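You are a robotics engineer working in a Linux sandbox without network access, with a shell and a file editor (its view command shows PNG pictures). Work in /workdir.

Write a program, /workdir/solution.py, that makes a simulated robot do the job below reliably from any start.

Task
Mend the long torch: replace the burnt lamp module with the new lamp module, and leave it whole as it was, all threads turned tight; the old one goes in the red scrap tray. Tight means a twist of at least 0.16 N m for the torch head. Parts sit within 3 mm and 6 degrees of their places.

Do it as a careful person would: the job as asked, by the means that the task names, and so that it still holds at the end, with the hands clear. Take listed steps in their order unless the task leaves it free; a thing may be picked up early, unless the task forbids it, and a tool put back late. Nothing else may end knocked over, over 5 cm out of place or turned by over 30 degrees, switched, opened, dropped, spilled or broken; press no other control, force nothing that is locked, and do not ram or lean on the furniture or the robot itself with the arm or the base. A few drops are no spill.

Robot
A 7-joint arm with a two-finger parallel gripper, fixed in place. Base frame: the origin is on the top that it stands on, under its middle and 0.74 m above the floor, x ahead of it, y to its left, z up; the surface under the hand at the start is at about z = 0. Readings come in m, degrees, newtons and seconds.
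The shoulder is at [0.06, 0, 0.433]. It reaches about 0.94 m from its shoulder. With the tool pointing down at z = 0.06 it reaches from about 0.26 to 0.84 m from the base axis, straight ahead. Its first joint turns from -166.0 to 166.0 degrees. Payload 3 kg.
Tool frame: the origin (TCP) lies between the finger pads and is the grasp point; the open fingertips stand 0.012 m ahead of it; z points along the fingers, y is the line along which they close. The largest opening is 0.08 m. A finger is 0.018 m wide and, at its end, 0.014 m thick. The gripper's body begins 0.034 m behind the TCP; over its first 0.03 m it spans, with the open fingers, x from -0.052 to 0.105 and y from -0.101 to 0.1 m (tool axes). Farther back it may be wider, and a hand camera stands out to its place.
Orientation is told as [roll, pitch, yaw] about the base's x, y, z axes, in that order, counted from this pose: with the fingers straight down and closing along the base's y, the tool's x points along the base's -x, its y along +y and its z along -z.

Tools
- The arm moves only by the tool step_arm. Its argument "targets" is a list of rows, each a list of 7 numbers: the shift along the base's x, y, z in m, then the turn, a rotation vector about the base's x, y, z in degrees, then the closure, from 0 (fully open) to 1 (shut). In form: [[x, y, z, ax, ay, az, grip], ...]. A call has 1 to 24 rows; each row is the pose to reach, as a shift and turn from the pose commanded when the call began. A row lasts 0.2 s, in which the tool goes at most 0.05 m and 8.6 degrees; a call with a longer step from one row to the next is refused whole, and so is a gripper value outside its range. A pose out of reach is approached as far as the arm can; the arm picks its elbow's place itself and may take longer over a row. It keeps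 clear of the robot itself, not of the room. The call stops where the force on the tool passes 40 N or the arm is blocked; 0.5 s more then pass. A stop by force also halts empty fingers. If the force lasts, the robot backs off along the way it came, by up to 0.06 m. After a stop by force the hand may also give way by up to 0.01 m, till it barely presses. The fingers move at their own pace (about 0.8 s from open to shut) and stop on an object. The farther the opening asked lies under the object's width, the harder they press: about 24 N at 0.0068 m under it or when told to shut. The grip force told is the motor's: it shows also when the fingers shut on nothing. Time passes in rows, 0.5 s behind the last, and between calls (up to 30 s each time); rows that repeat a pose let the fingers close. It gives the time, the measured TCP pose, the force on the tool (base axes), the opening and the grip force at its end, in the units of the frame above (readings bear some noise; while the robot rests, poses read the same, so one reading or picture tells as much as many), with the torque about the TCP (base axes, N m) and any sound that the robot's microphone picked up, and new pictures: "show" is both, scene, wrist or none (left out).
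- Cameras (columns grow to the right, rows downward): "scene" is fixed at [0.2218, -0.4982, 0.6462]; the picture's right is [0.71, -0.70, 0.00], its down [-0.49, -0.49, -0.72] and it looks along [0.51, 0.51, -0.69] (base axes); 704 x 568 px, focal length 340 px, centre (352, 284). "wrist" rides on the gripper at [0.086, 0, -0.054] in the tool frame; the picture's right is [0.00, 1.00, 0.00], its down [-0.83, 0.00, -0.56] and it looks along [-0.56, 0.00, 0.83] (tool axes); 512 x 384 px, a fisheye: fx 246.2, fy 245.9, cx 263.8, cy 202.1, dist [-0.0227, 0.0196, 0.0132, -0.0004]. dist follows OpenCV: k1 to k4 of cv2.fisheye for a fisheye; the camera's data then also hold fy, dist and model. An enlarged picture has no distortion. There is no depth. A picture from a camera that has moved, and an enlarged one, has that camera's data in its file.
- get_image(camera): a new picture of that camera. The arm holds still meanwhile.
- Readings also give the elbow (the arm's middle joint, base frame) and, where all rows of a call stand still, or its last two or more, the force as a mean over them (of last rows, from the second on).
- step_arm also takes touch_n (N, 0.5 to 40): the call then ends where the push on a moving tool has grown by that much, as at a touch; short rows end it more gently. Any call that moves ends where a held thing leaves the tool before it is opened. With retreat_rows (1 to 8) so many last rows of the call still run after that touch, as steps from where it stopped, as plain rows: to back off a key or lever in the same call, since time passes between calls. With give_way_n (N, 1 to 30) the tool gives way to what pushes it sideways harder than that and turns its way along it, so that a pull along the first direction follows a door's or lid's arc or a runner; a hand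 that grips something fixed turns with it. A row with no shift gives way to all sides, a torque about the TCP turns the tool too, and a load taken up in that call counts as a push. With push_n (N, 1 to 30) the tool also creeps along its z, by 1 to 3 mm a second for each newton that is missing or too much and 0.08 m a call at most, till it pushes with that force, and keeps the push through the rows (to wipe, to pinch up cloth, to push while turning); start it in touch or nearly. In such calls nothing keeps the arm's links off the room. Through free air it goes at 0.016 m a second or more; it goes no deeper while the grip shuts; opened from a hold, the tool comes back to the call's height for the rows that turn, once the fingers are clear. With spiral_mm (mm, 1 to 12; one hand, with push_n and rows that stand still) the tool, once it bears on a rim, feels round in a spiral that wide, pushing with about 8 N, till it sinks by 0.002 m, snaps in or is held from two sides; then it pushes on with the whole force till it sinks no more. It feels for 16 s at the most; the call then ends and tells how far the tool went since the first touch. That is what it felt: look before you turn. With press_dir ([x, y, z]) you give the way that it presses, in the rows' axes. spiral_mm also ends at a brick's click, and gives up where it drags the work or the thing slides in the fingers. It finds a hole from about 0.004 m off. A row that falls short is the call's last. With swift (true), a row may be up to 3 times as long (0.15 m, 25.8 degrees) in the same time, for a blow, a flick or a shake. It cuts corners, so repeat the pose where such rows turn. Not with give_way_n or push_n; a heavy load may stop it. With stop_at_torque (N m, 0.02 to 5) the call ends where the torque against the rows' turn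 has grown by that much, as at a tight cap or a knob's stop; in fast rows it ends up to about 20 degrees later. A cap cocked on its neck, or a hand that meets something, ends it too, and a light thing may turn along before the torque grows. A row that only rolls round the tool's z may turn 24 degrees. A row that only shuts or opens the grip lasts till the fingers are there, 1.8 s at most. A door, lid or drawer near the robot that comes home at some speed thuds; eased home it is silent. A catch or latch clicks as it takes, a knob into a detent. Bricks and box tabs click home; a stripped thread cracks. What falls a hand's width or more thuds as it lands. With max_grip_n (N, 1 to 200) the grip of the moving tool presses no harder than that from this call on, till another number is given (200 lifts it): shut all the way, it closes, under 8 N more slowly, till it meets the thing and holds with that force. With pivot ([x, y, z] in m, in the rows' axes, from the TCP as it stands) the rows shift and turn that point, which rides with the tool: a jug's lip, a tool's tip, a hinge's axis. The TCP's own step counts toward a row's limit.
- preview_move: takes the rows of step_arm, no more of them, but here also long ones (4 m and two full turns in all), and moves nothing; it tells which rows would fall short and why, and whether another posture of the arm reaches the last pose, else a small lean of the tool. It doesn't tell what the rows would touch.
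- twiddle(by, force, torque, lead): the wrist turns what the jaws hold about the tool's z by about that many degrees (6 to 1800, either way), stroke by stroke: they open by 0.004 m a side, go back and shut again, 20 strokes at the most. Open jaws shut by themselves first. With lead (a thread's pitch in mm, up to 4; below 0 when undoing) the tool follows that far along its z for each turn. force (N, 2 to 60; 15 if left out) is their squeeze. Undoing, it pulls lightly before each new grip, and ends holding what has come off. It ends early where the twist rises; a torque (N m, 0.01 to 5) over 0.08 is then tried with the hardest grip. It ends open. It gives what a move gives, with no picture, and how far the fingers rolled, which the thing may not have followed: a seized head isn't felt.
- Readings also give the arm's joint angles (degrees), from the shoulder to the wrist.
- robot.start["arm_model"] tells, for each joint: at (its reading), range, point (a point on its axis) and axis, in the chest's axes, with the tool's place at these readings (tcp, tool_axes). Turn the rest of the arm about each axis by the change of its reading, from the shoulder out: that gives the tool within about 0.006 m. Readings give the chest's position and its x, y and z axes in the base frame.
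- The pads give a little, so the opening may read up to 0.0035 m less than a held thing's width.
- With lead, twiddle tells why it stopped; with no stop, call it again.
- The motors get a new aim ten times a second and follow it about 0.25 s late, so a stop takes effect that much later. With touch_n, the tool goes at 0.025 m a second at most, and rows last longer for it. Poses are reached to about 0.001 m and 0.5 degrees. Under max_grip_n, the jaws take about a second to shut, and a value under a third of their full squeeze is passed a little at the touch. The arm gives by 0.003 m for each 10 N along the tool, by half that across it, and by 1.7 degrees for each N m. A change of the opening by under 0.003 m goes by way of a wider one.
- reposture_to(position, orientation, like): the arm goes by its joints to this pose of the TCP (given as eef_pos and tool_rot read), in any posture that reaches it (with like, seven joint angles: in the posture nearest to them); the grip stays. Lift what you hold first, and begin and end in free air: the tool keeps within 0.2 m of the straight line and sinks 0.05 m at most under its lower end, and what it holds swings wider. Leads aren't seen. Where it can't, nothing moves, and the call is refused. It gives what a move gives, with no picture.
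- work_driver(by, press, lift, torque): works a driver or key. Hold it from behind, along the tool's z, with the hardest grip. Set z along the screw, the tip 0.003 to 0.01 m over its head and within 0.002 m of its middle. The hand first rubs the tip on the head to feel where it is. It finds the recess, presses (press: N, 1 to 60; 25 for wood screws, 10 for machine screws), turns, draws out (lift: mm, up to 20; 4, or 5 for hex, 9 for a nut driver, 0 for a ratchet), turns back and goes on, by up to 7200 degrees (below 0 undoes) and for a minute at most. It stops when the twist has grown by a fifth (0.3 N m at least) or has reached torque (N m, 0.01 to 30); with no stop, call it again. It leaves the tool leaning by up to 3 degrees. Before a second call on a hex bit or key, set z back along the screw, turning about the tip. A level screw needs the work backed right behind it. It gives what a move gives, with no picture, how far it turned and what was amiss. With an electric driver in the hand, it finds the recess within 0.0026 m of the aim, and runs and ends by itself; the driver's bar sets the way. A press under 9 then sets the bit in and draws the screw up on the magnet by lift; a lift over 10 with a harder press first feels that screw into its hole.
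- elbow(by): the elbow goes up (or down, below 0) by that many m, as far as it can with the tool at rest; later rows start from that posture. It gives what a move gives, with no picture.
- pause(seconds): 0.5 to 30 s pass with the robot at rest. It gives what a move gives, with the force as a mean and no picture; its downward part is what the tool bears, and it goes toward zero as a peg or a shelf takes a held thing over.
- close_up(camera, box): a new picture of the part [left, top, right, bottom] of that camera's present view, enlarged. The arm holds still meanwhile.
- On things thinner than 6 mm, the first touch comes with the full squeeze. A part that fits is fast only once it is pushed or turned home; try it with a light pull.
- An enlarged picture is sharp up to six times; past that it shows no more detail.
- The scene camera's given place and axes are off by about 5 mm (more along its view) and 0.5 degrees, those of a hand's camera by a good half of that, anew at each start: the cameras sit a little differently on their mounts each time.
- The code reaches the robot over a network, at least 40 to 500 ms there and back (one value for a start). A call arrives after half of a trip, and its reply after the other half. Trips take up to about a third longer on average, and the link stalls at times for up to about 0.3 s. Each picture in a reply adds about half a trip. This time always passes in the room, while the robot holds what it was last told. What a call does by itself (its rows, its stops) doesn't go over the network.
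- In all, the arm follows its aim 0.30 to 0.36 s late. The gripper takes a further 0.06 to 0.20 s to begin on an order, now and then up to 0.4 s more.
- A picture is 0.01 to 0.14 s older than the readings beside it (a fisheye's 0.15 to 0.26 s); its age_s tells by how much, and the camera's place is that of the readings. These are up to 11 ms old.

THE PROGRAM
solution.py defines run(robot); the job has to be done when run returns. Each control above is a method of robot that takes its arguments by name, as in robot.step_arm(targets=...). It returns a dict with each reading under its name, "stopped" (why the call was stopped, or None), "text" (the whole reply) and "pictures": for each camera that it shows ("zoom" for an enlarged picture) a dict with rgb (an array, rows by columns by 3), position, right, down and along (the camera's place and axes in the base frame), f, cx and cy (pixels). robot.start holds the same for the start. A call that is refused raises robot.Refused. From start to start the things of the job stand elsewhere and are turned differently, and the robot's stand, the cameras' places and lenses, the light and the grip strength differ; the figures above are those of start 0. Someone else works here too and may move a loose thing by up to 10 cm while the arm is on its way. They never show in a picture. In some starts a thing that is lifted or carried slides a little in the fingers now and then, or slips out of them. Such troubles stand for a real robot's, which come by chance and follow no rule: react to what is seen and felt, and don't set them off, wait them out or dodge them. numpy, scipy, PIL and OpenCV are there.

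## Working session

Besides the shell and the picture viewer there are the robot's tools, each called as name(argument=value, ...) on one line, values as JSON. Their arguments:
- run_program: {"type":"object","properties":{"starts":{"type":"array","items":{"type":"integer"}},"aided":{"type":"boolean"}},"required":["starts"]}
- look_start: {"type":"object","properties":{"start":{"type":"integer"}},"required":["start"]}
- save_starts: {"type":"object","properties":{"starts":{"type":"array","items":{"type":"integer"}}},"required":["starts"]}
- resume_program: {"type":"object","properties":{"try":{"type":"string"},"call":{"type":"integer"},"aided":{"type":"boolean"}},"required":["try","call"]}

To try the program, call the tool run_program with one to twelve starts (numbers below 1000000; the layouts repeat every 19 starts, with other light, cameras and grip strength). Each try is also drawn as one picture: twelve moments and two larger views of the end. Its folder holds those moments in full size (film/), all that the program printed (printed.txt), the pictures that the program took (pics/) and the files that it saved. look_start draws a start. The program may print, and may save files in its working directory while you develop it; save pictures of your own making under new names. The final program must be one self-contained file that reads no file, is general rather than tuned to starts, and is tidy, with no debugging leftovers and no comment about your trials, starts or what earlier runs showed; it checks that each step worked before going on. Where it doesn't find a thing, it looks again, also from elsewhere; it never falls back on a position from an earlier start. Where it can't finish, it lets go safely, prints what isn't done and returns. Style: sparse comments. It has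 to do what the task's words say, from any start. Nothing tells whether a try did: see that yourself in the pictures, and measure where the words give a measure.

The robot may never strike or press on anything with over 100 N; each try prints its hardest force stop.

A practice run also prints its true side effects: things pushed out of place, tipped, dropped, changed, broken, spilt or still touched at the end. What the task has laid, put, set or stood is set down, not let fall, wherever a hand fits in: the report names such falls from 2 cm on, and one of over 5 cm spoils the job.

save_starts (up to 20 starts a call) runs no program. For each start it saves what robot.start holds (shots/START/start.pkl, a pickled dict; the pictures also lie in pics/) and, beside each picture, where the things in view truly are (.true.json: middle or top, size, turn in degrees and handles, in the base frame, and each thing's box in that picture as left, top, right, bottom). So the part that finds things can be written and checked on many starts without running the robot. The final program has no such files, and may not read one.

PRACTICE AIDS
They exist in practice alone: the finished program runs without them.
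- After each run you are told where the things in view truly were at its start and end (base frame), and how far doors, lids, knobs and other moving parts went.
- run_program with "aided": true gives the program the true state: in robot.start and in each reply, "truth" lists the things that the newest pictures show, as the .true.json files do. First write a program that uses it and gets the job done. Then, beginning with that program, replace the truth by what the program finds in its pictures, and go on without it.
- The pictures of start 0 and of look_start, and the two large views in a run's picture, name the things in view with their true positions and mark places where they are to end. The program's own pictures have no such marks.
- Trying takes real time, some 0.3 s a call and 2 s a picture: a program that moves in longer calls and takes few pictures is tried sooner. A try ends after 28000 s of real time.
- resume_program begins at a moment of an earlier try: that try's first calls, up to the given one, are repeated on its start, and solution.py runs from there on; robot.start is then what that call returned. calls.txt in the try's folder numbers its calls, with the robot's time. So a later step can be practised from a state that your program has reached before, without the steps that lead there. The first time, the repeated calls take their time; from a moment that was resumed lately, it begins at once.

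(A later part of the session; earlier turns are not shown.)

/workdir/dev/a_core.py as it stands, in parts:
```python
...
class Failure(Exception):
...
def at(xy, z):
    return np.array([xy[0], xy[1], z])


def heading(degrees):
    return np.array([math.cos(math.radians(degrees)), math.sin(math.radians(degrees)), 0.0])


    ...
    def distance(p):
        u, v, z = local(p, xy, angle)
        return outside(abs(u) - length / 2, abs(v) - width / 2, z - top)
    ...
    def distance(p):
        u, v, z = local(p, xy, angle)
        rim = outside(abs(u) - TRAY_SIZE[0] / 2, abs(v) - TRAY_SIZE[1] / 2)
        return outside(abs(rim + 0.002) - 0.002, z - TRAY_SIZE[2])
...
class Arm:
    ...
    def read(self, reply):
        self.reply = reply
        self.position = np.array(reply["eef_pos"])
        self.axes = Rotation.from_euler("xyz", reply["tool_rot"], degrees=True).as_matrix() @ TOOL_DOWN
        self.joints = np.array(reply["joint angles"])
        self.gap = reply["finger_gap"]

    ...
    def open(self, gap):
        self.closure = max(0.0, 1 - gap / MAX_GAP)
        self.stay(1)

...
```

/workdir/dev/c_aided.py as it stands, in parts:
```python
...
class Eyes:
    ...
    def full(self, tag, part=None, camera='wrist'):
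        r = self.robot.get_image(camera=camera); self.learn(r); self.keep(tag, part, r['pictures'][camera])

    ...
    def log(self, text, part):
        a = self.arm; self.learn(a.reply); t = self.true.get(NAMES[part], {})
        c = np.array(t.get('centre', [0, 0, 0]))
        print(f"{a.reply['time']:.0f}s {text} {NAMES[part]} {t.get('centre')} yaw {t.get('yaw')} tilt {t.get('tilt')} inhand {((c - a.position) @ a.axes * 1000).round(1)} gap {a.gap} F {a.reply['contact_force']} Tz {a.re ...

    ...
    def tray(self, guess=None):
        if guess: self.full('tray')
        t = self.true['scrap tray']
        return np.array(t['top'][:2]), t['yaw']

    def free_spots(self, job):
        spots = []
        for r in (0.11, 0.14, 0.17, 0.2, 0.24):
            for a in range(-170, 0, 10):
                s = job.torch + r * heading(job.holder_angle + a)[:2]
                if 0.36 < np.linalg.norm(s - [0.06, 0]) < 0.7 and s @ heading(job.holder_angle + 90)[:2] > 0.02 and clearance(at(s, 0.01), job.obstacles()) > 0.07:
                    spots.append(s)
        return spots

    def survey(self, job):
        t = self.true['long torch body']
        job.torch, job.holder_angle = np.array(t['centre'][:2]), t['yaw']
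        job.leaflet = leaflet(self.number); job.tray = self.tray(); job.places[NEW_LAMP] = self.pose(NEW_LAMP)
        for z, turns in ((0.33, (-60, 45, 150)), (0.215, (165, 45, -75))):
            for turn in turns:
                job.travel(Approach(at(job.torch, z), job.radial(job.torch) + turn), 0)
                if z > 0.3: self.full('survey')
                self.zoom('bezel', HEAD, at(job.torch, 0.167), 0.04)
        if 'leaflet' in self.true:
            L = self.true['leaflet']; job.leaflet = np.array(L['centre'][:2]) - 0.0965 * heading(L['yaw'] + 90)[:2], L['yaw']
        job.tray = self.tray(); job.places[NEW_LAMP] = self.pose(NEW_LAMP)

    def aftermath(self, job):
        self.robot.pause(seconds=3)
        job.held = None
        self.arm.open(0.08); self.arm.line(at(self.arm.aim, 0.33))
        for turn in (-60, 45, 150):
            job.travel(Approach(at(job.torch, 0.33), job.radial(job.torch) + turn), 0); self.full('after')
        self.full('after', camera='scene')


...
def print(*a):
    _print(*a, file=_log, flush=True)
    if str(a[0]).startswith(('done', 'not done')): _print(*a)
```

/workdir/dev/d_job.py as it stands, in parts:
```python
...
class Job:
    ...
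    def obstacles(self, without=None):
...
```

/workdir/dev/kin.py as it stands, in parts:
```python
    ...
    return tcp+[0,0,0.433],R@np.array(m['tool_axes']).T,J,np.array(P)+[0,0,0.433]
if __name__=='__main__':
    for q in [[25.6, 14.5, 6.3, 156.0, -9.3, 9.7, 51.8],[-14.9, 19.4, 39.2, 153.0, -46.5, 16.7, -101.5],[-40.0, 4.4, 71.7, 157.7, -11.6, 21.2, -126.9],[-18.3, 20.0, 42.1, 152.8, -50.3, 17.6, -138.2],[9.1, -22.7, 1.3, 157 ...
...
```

```bash
cd /workdir; cat runs/009_start34/log.txt | cut -c1-190; echo; cat runs/009_start13/log.txt | cut -c1-190 | tail -12; grep -c SLID runs/00*/log.txt
```

```text
42s stroke torch head [0.634, 0.27, 0.141] yaw -128.0 tilt 0 inhand [-0.2  0.1  7.5] gap 0.048 F [-0.5, -0.7, 3.3] Tz -0.03 q3 16.0 
54s stroke torch head [0.634, 0.27, 0.142] yaw 104.0 tilt 0 inhand [-0.4 -0.1  8.6] gap 0.0489 F [-0.7, -1.3, 3.1] Tz 0.01 q3 15.7 
67s stroke torch head [0.634, 0.27, 0.143] yaw -24.0 tilt 0 inhand [-0.4 -0.2  8.5] gap 0.048 F [-0.3, -0.7, 2.6] Tz -0.06 q3 15.8 
80s stroke torch head [0.634, 0.27, 0.144] yaw -152.0 tilt 0 inhand [-0.4  0.2  7.8] gap 0.0473 F [-0.5, -2.2, 3.0] Tz -0.03 q3 15.5 
92s stroke torch head [0.634, 0.27, 0.144] yaw 80.0 tilt 0 inhand [0.2 0.2 8.7] gap 0.0481 F [-0.8, -1.5, 2.7] Tz -0.03 q3 16.1 
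96s load 0.8 torch head [0.634, 0.27, 0.152] yaw 80.0 tilt 0 inhand [0.2 0.4 8.6] gap 0.0481 F [0.0, -0.1, -0.9] Tz 0.02 q3 16.4 
98s held torch head [0.634, 0.27, 0.203] yaw 80.0 tilt 0 inhand [0.3 0.  9.1] gap 0.0481 F [-0.3, -0.8, -0.7] Tz -0.02 q3 18.6 
106s spot torch head [0.615, 0.162, 0.098] yaw -36.0 tilt 0 inhand [-0.1 -0.5  7.9] gap 0.0481 F [-1.1, -0.2, -0.2] Tz 0.01 q3 -0.4 
108s inhand torch head [0.615, 0.162, 0.039] yaw -36.0 tilt 0 inhand [0.  0.2 8.9] gap 0.0481 F [0.6, 0.0, 0.0] Tz 0.01 q3 -0.2 
115s put torch head [0.615, 0.162, 0.028] yaw -36.0 tilt 0 inhand [-0.6 -0.5 67.7] gap 0.0613 F [0.1, 0.0, -0.4] Tz -0.02 q3 0.0 
120s torch reflector [0.634, 0.27, 0.146] yaw 4.0 tilt 0 inhand [-0.3 -0.2 57.9] gap 0.0613 F [-0.5, 0.1, 0.1] Tz 0.01 q3 1.1 
128s held reflector [0.634, 0.27, 0.186] yaw 4.0 tilt 0 inhand [0.6 0.1 3. ] gap 0.0374 F [0.2, 1.3, -0.9] Tz -0.02 q3 1.5 
133s spot reflector [0.496, 0.246, 0.084] yaw -17.0 tilt 0 inhand [0.7 0.1 2.4] gap 0.0374 F [0.5, 0.3, 0.9] Tz 0.03 q3 0.2 
135s inhand reflector [0.496, 0.246, 0.026] yaw -17.0 tilt 0 inhand [0.9 0.1 2.3] gap 0.0374 F [0.0, 0.3, -0.1] Tz 0.03 q3 0.0 
142s put reflector [0.496, 0.246, 0.014] yaw -17.0 tilt 0 inhand [ 0.1  0.6 63. ] gap 0.0504 F [-0.1, 0.3, 0.7] Tz 0.0 q3 0.3 
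147s torch burnt lamp module [0.634, 0.27, 0.128] yaw 4.0 tilt 0 inhand [ 0.  -0.1 64.7] gap 0.0504 F [-0.7, -0.7, 0.9] Tz 0.03 q3 1.1 
155s held burnt lamp module [0.634, 0.27, 0.168] yaw 4.0 tilt 0 inhand [0.1 0.2 9.4] gap 0.0251 F [1.0, -0.4, -0.2] Tz 0.01 q3 1.3 
169s inhand burnt lamp module [0.785, 0.296, 0.028] yaw -135.0 tilt 10 inhand [-0.5  0.1  9.7] gap 0.0251 F [0.0, -0.3, -1.0] Tz 0.03 q3 2.7 
175s put burnt lamp module [0.785, 0.296, 0.016] yaw -134.0 tilt 0 inhand [-11.1  -0.2  70.3] gap 0.0379 F [0.7, 0.1, 0.3] Tz 0.01 q3 2.5 
  way new lamp module 85 30 [0. 0. 1.]
193s locate lamp module [0.663, 0.335, 0.012] yaw 60.0 tilt 0 inhand [-36.3  -0.5  61.6] gap 0.042 F [0.0, 0.1, 0.1] Tz -0.03 q3 -10.7 
203s around lamp module [0.663, 0.335, 0.012] yaw 60.0 tilt 0 inhand [-6.  -0.1 10.5] gap 0.042 F [0.9, -1.1, -0.8] Tz 0.02 q3 -10.4 
208s held lamp module [0.663, 0.335, 0.043] yaw 60.0 tilt 0 inhand [-6.2 -0.2 10. ] gap 0.0245 F [0.1, 0.1, -0.1] Tz -0.02 q3 -10.3 
212s inhand lamp module [0.634, 0.27, 0.162] yaw 16.0 tilt 0 inhand [-5.9  0.1  9.8] gap 0.0245 F [0.3, -0.3, -0.6] Tz -0.04 q3 -5.0 
212s above lamp module [0.634, 0.27, 0.161] yaw 16.0 tilt 0 inhand [-6.4  0.1 10.6] gap 0.0245 F [0.3, -0.3, -0.6] Tz -0.04 q3 -5.0 
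217s landed short 0.0 lamp module [0.634, 0.27, 0.128] yaw 16.0 tilt 0 inhand [-6.1  0.2 10.6] gap 0.0245 F [-1.1, 0.1, 0.9] Tz 0.0 q3 -4.8 
221s seated lamp module [0.634, 0.27, 0.128] yaw 16.0 tilt 0 inhand [-31.6  -0.5  54.4] gap 0.0438 F [-0.4, 0.3, -0.4] Tz -0.03 q3 -4.6 
  way reflector 5 0 [0. 0. 1.]
228s locate reflector [0.496, 0.246, 0.014] yaw -17.0 tilt 0 inhand [-0.3  0.7 62.9] gap 0.062 F [-1.1, -0.6, -0.2] Tz 0.0 q3 -0.5 
238s around reflector [0.496, 0.246, 0.014] yaw -17.0 tilt 0 inhand [0.1 0.2 3.2] gap 0.062 F [0.2, -0.3, 0.6] Tz 0.01 q3 -0.2 
243s held reflector [0.496, 0.246, 0.043] yaw -17.0 tilt 0 inhand [0.2 0.2 3.1] gap 0.0369 F [-0.4, 0.6, -0.7] Tz 0.02 q3 -0.3 
248s inhand reflector [0.634, 0.27, 0.18] yaw 19.0 tilt 0 inhand [0.3 0.  3.3] gap 0.0369 F [-0.7, 0.4, -0.8] Tz 0.01 q3 0.9 
248s above reflector [0.634, 0.27, 0.18] yaw 19.0 tilt 0 inhand [0.3 0.  3.3] gap 0.0369 F [-0.7, 0.4, -0.8] Tz 0.01 q3 0.9 
256s landed short -0.3 reflector [0.634, 0.27, 0.146] yaw 19.0 tilt 0 inhand [-0.1 -0.1  2.9] gap 0.0369 F [0.9, 0.3, -0.1] Tz 0.0 q3 1.1 
260s seated reflector [0.634, 0.269, 0.146] yaw 19.0 tilt 0 inhand [ 0.7 -0.9 53.1] gap 0.0562 F [0.4, -0.1, 0.3] Tz 0.0 q3 1.5 
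  way torch head 30 0 [0. 0. 1.]
266s locate torch head [0.615, 0.162, 0.028] yaw -36.0 tilt 0 inhand [-0.7  0.3 67.9] gap 0.0732 F [-0.2, 0.3, 0.7] Tz -0.01 q3 0.6 
279s around torch head [0.615, 0.162, 0.028] yaw -36.0 tilt 0 inhand [0.1 1.  8.7] gap 0.0732 F [0.4, 0.8, -0.4] Tz -0.02 q3 0.6 
283s held torch head [0.615, 0.162, 0.057] yaw -36.0 tilt 0 inhand [0.1 0.2 9. ] gap 0.0486 F [-0.4, 0.2, -1.1] Tz -0.04 q3 0.7 
288s inhand torch head [0.634, 0.27, 0.218] yaw -12.0 tilt 0 inhand [ 0.4 -0.1  8.9] gap 0.0486 F [-0.3, -0.4, -1.7] Tz -0.01 q3 1.2 
288s above torch head [0.634, 0.27, 0.218] yaw -12.0 tilt 0 inhand [ 0.4 -0.1  8.9] gap 0.0486 F [-0.3, -0.4, -1.7] Tz -0.01 q3 1.2 
298s landed short 4.8 torch head [0.634, 0.27, 0.144] yaw -12.0 tilt 0 inhand [-0.1 -0.1  9.5] gap 0.0486 F [0.1, 0.4, -0.1] Tz 0.02 q3 1.3 
302s turned 130 None torch head [0.634, 0.27, 0.144] yaw -142.0 tilt 0 inhand [0.3 0.  9. ] gap 0.0486 F [-0.2, -2.6, 0.0] Tz 0.03 q3 -23.5 
316s turned 362 None torch head [0.634, 0.27, 0.143] yaw -13.0 tilt 0 inhand [0.5 0.  8. ] gap 0.0485 F [-1.2, 0.8, -0.2] Tz 0.0 q3 -21.6 
330s turned 594 None torch head [0.634, 0.27, 0.142] yaw 114.0 tilt 0 inhand [ 0.1 -0.   7.7] gap 0.0473 F [0.8, -0.3, 0.1] Tz 0.04 q3 -20.7 
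343s turned 825 None torch head [0.634, 0.27, 0.141] yaw -117.0 tilt 0 inhand [ 0.2 -0.1  8.2] gap 0.0487 F [-0.1, -0.1, 0.3] Tz 0.02 q3 -21.7 
362s turned 1026 None torch head [0.634, 0.27, 0.141] yaw 43.0 tilt 0 inhand [ 0.2 -0.   7.7] gap 0.0487 F [-0.5, -0.4, -0.8] Tz 0.03 q3 -14.6 
373s turned 1070 stopped in row 10: the torque grew by the amount asked; the commanded pose is now the measured one torch head [0.634, 0.27, 0.14] yaw -1.0 tilt 0 inhand [-0.2  0.1  8. ] gap
376s twist 0.00 torch head [0.634, 0.27, 0.14] yaw -1.0 tilt 0 inhand [-0.2  0.1  8. ] gap 0.0472 F [-0.1, -1.0, -0.3] Tz 0.01 q3 14.9 
379s twist 0.17 torch head [0.634, 0.27, 0.14] yaw -6.0 tilt 0 inhand [-0.2 -0.1  8. ] gap 0.0472 F [-1.4, -0.1, -1.2] Tz 0.2 q3 14.0 
383s twist 0.19 torch head [0.634, 0.27, 0.14] yaw -9.0 tilt 0 inhand [-0.2 -0.   7.9] gap 0.0474 F [-0.1, 0.3, -0.2] Tz 0.19 q3 13.5 
387s twist 0.25 torch head [0.634, 0.27, 0.14] yaw -10.0 tilt 0 inhand [ 0.2 -0.1  8. ] gap 0.0471 F [-0.5, 1.5, 0.2] Tz 0.25 q3 13.0 
390s twist 0.27 torch head [0.634, 0.27, 0.14] yaw -13.0 tilt 0 inhand [ 0.3 -0.1  7.9] gap 0.0471 F [0.5, 0.7, -0.2] Tz 0.27 q3 12.5 
394s seated torch head [0.634, 0.27, 0.14] yaw -13.0 tilt 0 inhand [ 0.   0.2 72.8] gap 0.0791 F [1.3, 1.5, -0.5] Tz 0.01 q3 14.6 
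done

129s torch burnt lamp module [0.334, 0.32, 0.128] yaw 3.0 tilt 0 inhand [ 0.6 -0.1 64.4] gap 0.0498 F [-0.4, -0.2, 0.2] Tz 0.01 q3 2.8 
136s held burnt lamp module [0.334, 0.32, 0.168] yaw 3.0 tilt 0 inhand [-0.2  0.   9.2] gap 0.025 F [0.3, 0.2, -0.5] Tz 0.0 q3 3.3 
141s inhand burnt lamp module [0.41, 0.18, 0.027] yaw -19.0 tilt 0 inhand [-0.2  0.3  9.6] gap 0.025 F [-0.2, 0.3, -1.2] Tz 0.03 q3 0.0 
147s put burnt lamp module [0.411, 0.181, 0.016] yaw -19.0 tilt 0 inhand [-0.4  0.8 69.2] gap 0.0379 F [0.0, 0.6, 0.4] Tz 0.0 q3 0.1 
not done: Failure('the hand does not fit round the new lamp module') .01, 0.02, 0.0]
finger_gap: 0.0379
grasp_force: 0.0
joint angles: [26.8, 27.5, 0.1, 151.8, -0.9, 0.5, -29.5]
elbow: [0.2593, 0.0976, 0.6738]
joints allow a turn about the tool's z of: [200.0, -230.0]
chest position: [0.0002, 0.0, 0.433]
chest axes: [[1.0, 0.0, 0.0], [0.0, 1.0, 0.0], [0.0, 0.0, 1.0]]
runs/008_start11/log.txt:0
runs/009_start13/log.txt:0
runs/009_start2/log.txt:0
runs/009_start23/log.txt:0
runs/009_start34/log.txt:0
```

```bash
cd /workdir; cat dev/layouts.py dev/cam.py dev/mont.py; cat runs/009_start34/calls.txt | head -150 | paste - - - | column -t | cut -c1-200; ls runs
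```

```text
import json,numpy as np,math
def truth(s):
    th={}
    for c in ['scene','wrist']:
        for t in json.load(open(f'/workdir/shots/{s%19}/pics/000_{c}.true.json'))['things']: th[t['name']]=t
    return th
LF={6:([.433,.475],0),11:([.597,-.08],-46.3),12:([.39,-.295],-92.3),8:([.371,-.237],-92.4),1:([.459,.422],-5),0:([.183,.407],4),3:([.495,.424],-1.4),17:([.33,.35],0)}
def leaflet(s):
    th=truth(s)
    if 'leaflet' in th:
        L=th['leaflet'];a=math.radians(L['yaw']+90);return np.array(L['centre'][:2])-0.0965*np.array([math.cos(a),math.sin(a)]),L['yaw']
    return np.array(LF[s%19][0]),LF[s%19][1]
import numpy as np, cv2, json, pickle
def load(path):
    c=json.load(open(path[:-4]+'.json')); c['rgb']=cv2.imread(path)[:,:,::-1].copy()
    for k in ('position','right','down','along'): c[k]=np.array(c[k])
    return c
def proj(c,P):
    d=np.asarray(P,float)-c['position']; x,y,z=d@c['right'],d@c['down'],d@c['along']
    if 'dist' in c:
        r=np.hypot(x,y)+1e-9; t=np.arctan2(r,z); k=c['dist']; td=t*(1+k[0]*t**2+k[1]*t**4+k[2]*t**6+k[3]*t**8)
        return np.stack([c['cx']+c['f']*td*x/r,c['cy']+c['fy']*td*y/r],-1)
    z=np.where(z>1e-3,z,1e-3)
    return np.stack([c['cx']+c['f']*x/z,c['cy']+c['f']*y/z],-1)
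def ray(c,u,v):
    x=(u-c['cx'])/c['f'];y=(v-c['cy'])/c.get('fy',c['f'])
    if 'dist' in c:
        td=np.hypot(x,y);t=td;k=c['dist']
        for _ in range(10): t=td/(1+k[0]*t**2+k[1]*t**4+k[2]*t**6+k[3]*t**8)
        s=np.tan(t)/td;x*=s;y*=s
    return x*c['right']+y*c['down']+c['along']
def hit(c,u,v,z):
    r=ray(c,u,v);return c['position']+r*(z-c['position'][2])/r[2]
def ortho(c,cx,cy,half,res,z):
    g=np.arange(-half,half,res);X,Y=np.meshgrid(cx+g,cy-g)
    uv=proj(c,np.stack([X,Y,X*0+z],-1)).astype(np.float32)
    return cv2.remap(c['rgb'],uv[...,0],uv[...,1],cv2.INTER_LINEAR)
import sys,cv2,numpy as np,os
out=sys.argv[1];cols=int(sys.argv[2]);h=int(sys.argv[3]);fs=sys.argv[4:]
ims=[]
for f in fs:
    a=cv2.imread(f)
    if a is None: continue
    a=cv2.resize(a,(int(a.shape[1]*h/a.shape[0]),h),interpolation=cv2.INTER_AREA if a.shape[0]>h else cv2.INTER_CUBIC)
    p=f.split('/');lab=(p[1][:3]+p[1][9:]+' ' if len(p)>2 else '')+p[-1][:-4]
    cv2.putText(a,lab,(4,14),0,0.45,(0,255,0),1);ims.append(a)
w=max(i.shape[1] for i in ims)
ims=[np.pad(i,((0,0),(0,w-i.shape[1]),(0,0))) for i in ims]
while len(ims)%cols: ims.append(ims[0]*0)
cv2.imwrite(out,np.vstack([np.hstack(ims[i:i+cols]) for i in range(0,len(ims),cols)]))
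002_start9
003_start9
004_start9
005_start9
006_start9
007_start11
007_start9
008_start11
009_start13
009_start2
009_start23
009_start34bash: column: command not found
```

```bash
cd /workdir; mkdir -p v; cat > dev/shots.py <<'EOF'
import pickle,sys,cv2,numpy as np,glob
def load(run): return pickle.load(open(f'/workdir/runs/{run}/shots.pkl','rb'))
def sheet(ims,labels,out,cols,h):
    res=[]
    for a,l in zip(ims,labels):
        a=np.ascontiguousarray(a[:,:,::-1])
        w=int(h*4/3) if any(abs(i.shape[1]/i.shape[0]-1)>0.2 for i in ims) else h
        s=min(h/a.shape[0],w/a.shape[1])
        a=cv2.resize(a,None,fx=s,fy=s,interpolation=cv2.INTER_AREA if s<1 else cv2.INTER_CUBIC)
        a=np.pad(a[:h,:w],((0,max(0,h-a.shape[0])),(0,max(0,w-a.shape[1])),(0,0)))
        cv2.putText(a,l,(4,14),0,0.45,(0,0,0),3);cv2.putText(a,l,(4,14),0,0.45,(0,255,255),1);res.append(a)
    while len(res)%cols: res.append(res[0]*0)
    cv2.imwrite(out,np.vstack([np.hstack(res[i:i+cols]) for i in range(0,len(res),cols)]))
if __name__=='__main__':
    S=[(r,i,s) for r in sys.argv[1].split(',') for i,s in enumerate(load(r)) if sys.argv[2]=='all' or s['tag'] in sys.argv[2].split(',')]
    sheet([s['picture']['rgb'] for r,i,s in S],[f"{r[9:]}:{i} {s['tag']} {s.get('part') or ''}" for r,i,s in S],'/workdir/v/m.png',int(sys.argv[3]),int(sys.argv[4]))
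EOF
python3 dev/shots.py 009_start34 start,survey,hover,tray,spot 4 340
```

```text
(no output)
```

View /workdir/v/m.png

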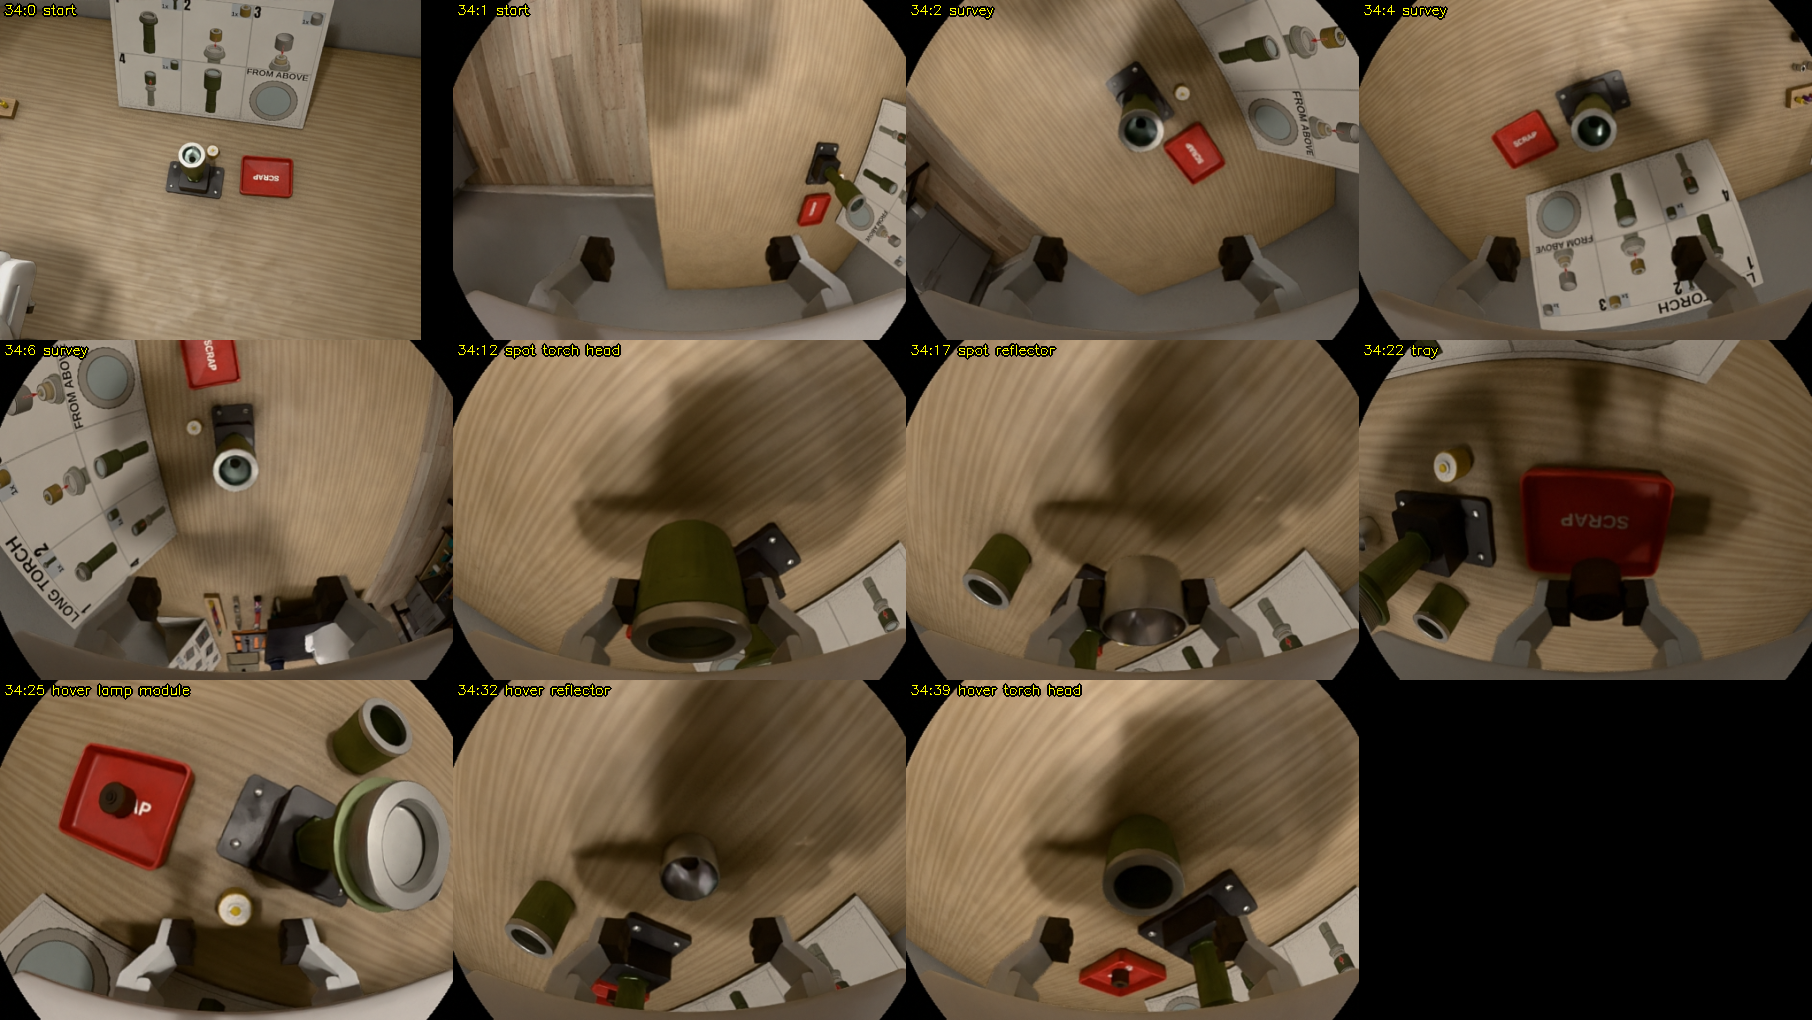

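```bash
cd /workdir; python3 dev/shots.py 009_start34 bezel,held,inhand,put,torch,locate,around,above,seated 8 230
```

```text
(no output)
```

View /workdir/v/m.png

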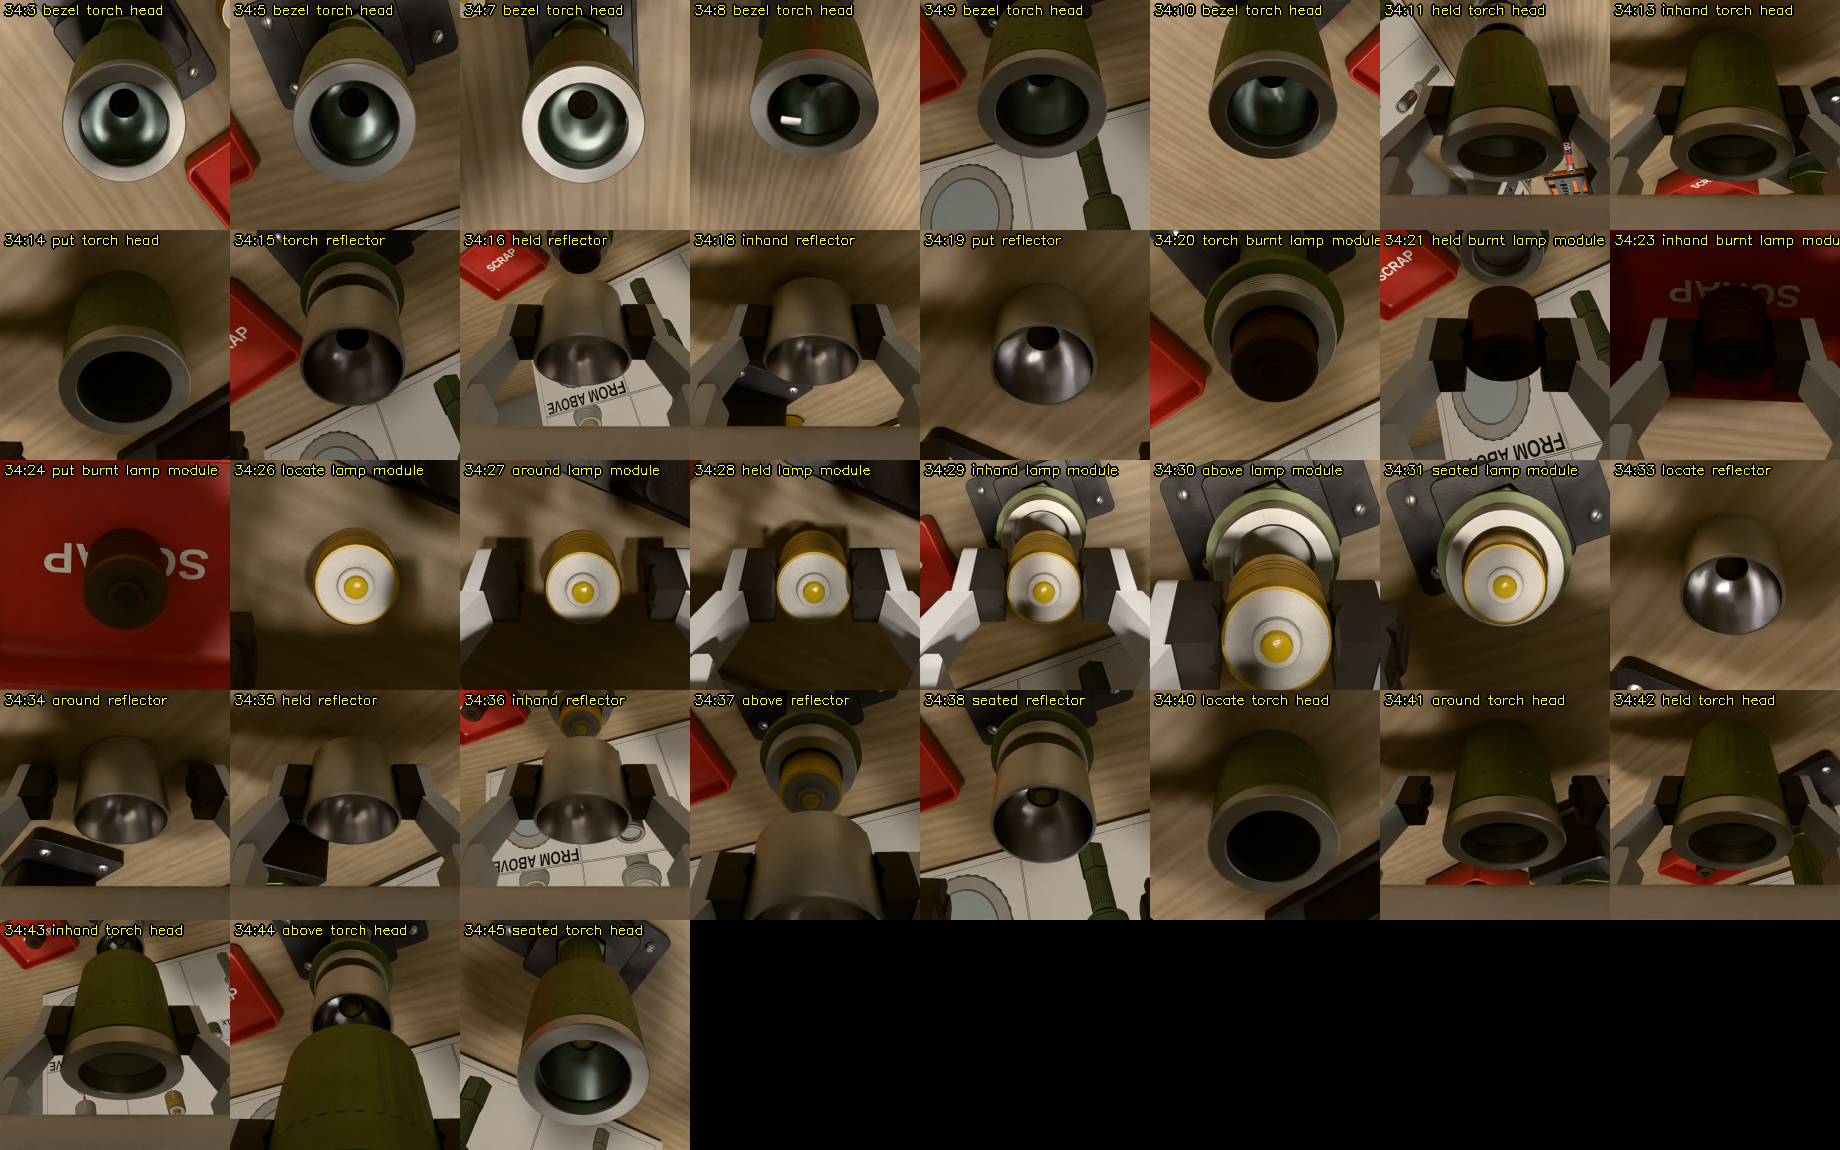

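```bash
cd /workdir; python3 dev/shots.py 009_start23,009_start13,009_start2,008_start11 start,survey 5 290
```

```text
(no output)
```

View /workdir/v/m.png

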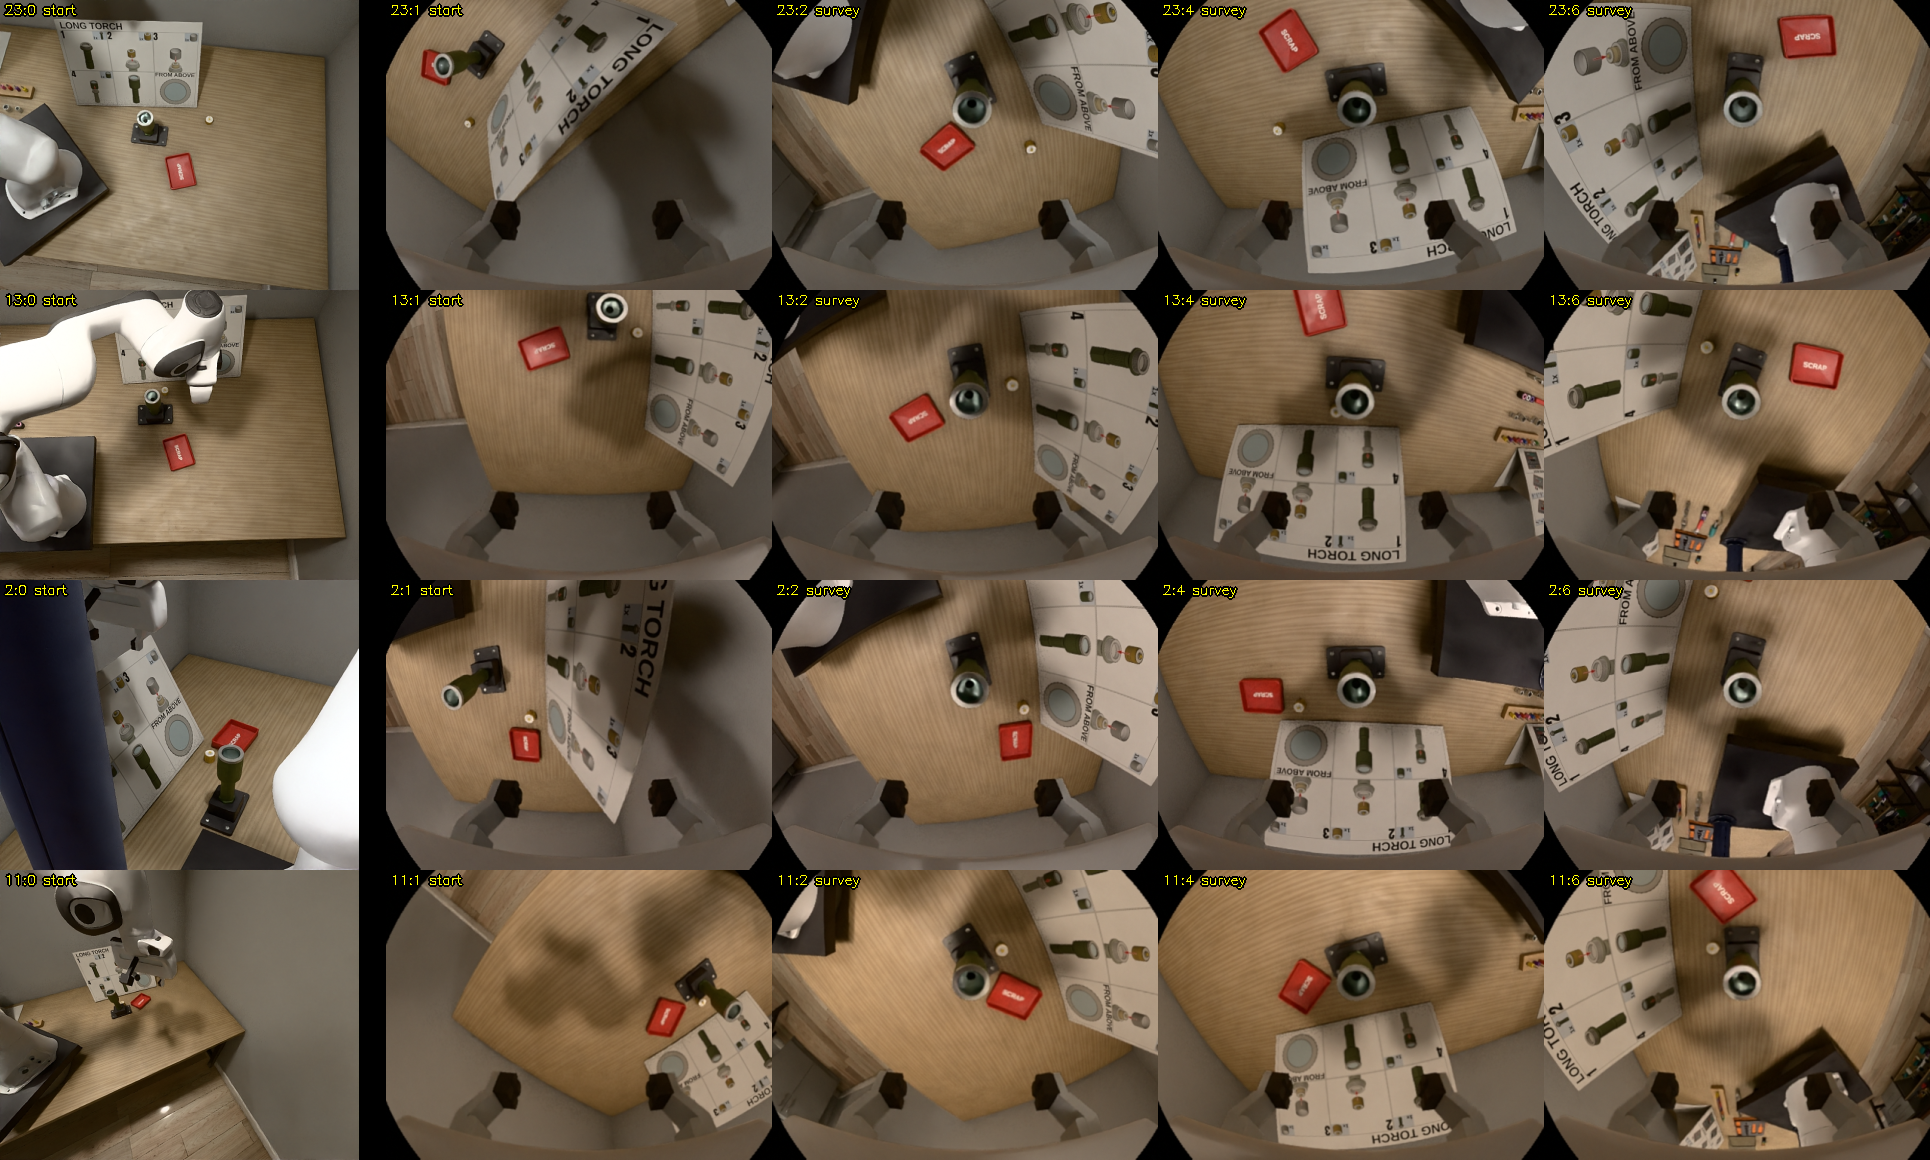

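```bash
cd /workdir; python3 - <<'EOF'
import re
s=open('dev/c_aided.py').read()
a=s.index("    def free_spots"); b=s.index("    def survey")
s=s[:a]+'''    def free_spots(self, job):
        spots = np.array([at(job.torch, 0.01) + r * heading(a) for r in np.arange(0.11, 0.27, 0.025) for a in range(0, 360, 10)])
        reach = np.linalg.norm(spots[:, :2] - job.kinematics.shoulder[:2], axis=1)
        room = np.min([distance(spots) for distance in job.obstacles()], 0)
        spots = spots[(reach > 0.3) & (reach < 0.72) & (room > 0.05), :2]
        cost = np.linalg.norm(spots - job.torch, axis=1)
        for xy in [job.tray[0]] + [p.centre[:2] for p in job.places.values()]:
            cost += 3 * np.maximum(0, 0.15 - np.linalg.norm(spots - xy, axis=1))
        return spots[np.argsort(cost)]

'''+s[b:]
s=s.replace('''        print(f"{a.reply['time']:.0f}s''','''        if 'sound' in a.reply.get('text','').lower() or 'hear' in a.reply.get('text','').lower(): print('  TEXT', a.reply['text'][:600])
        print(f"{a.reply['time']:.0f}s''')
s=s.replace('''        self.robot.pause(seconds=3)
''','''        print('REPLY', {k: v for k, v in self.arm.reply.items() if k not in ('truth', 'pictures')})
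        print(self.robot.pause(seconds=3)['text'])
        self.full('after')
''')
s=s.replace("if str(a[0]).startswith(('done', 'not done')): _print(*a)","if str(a[0]).startswith(('done', 'not done')): _print(*a[:2])")
open('dev/c_aided.py','w').write(s)
EOF
cat dev/a_core.py dev/b_view.py dev/c_aided.py dev/d_job.py > solution.py; python3 -c "import solution" ; rm -f log.txt
```

```text
(no output)
```

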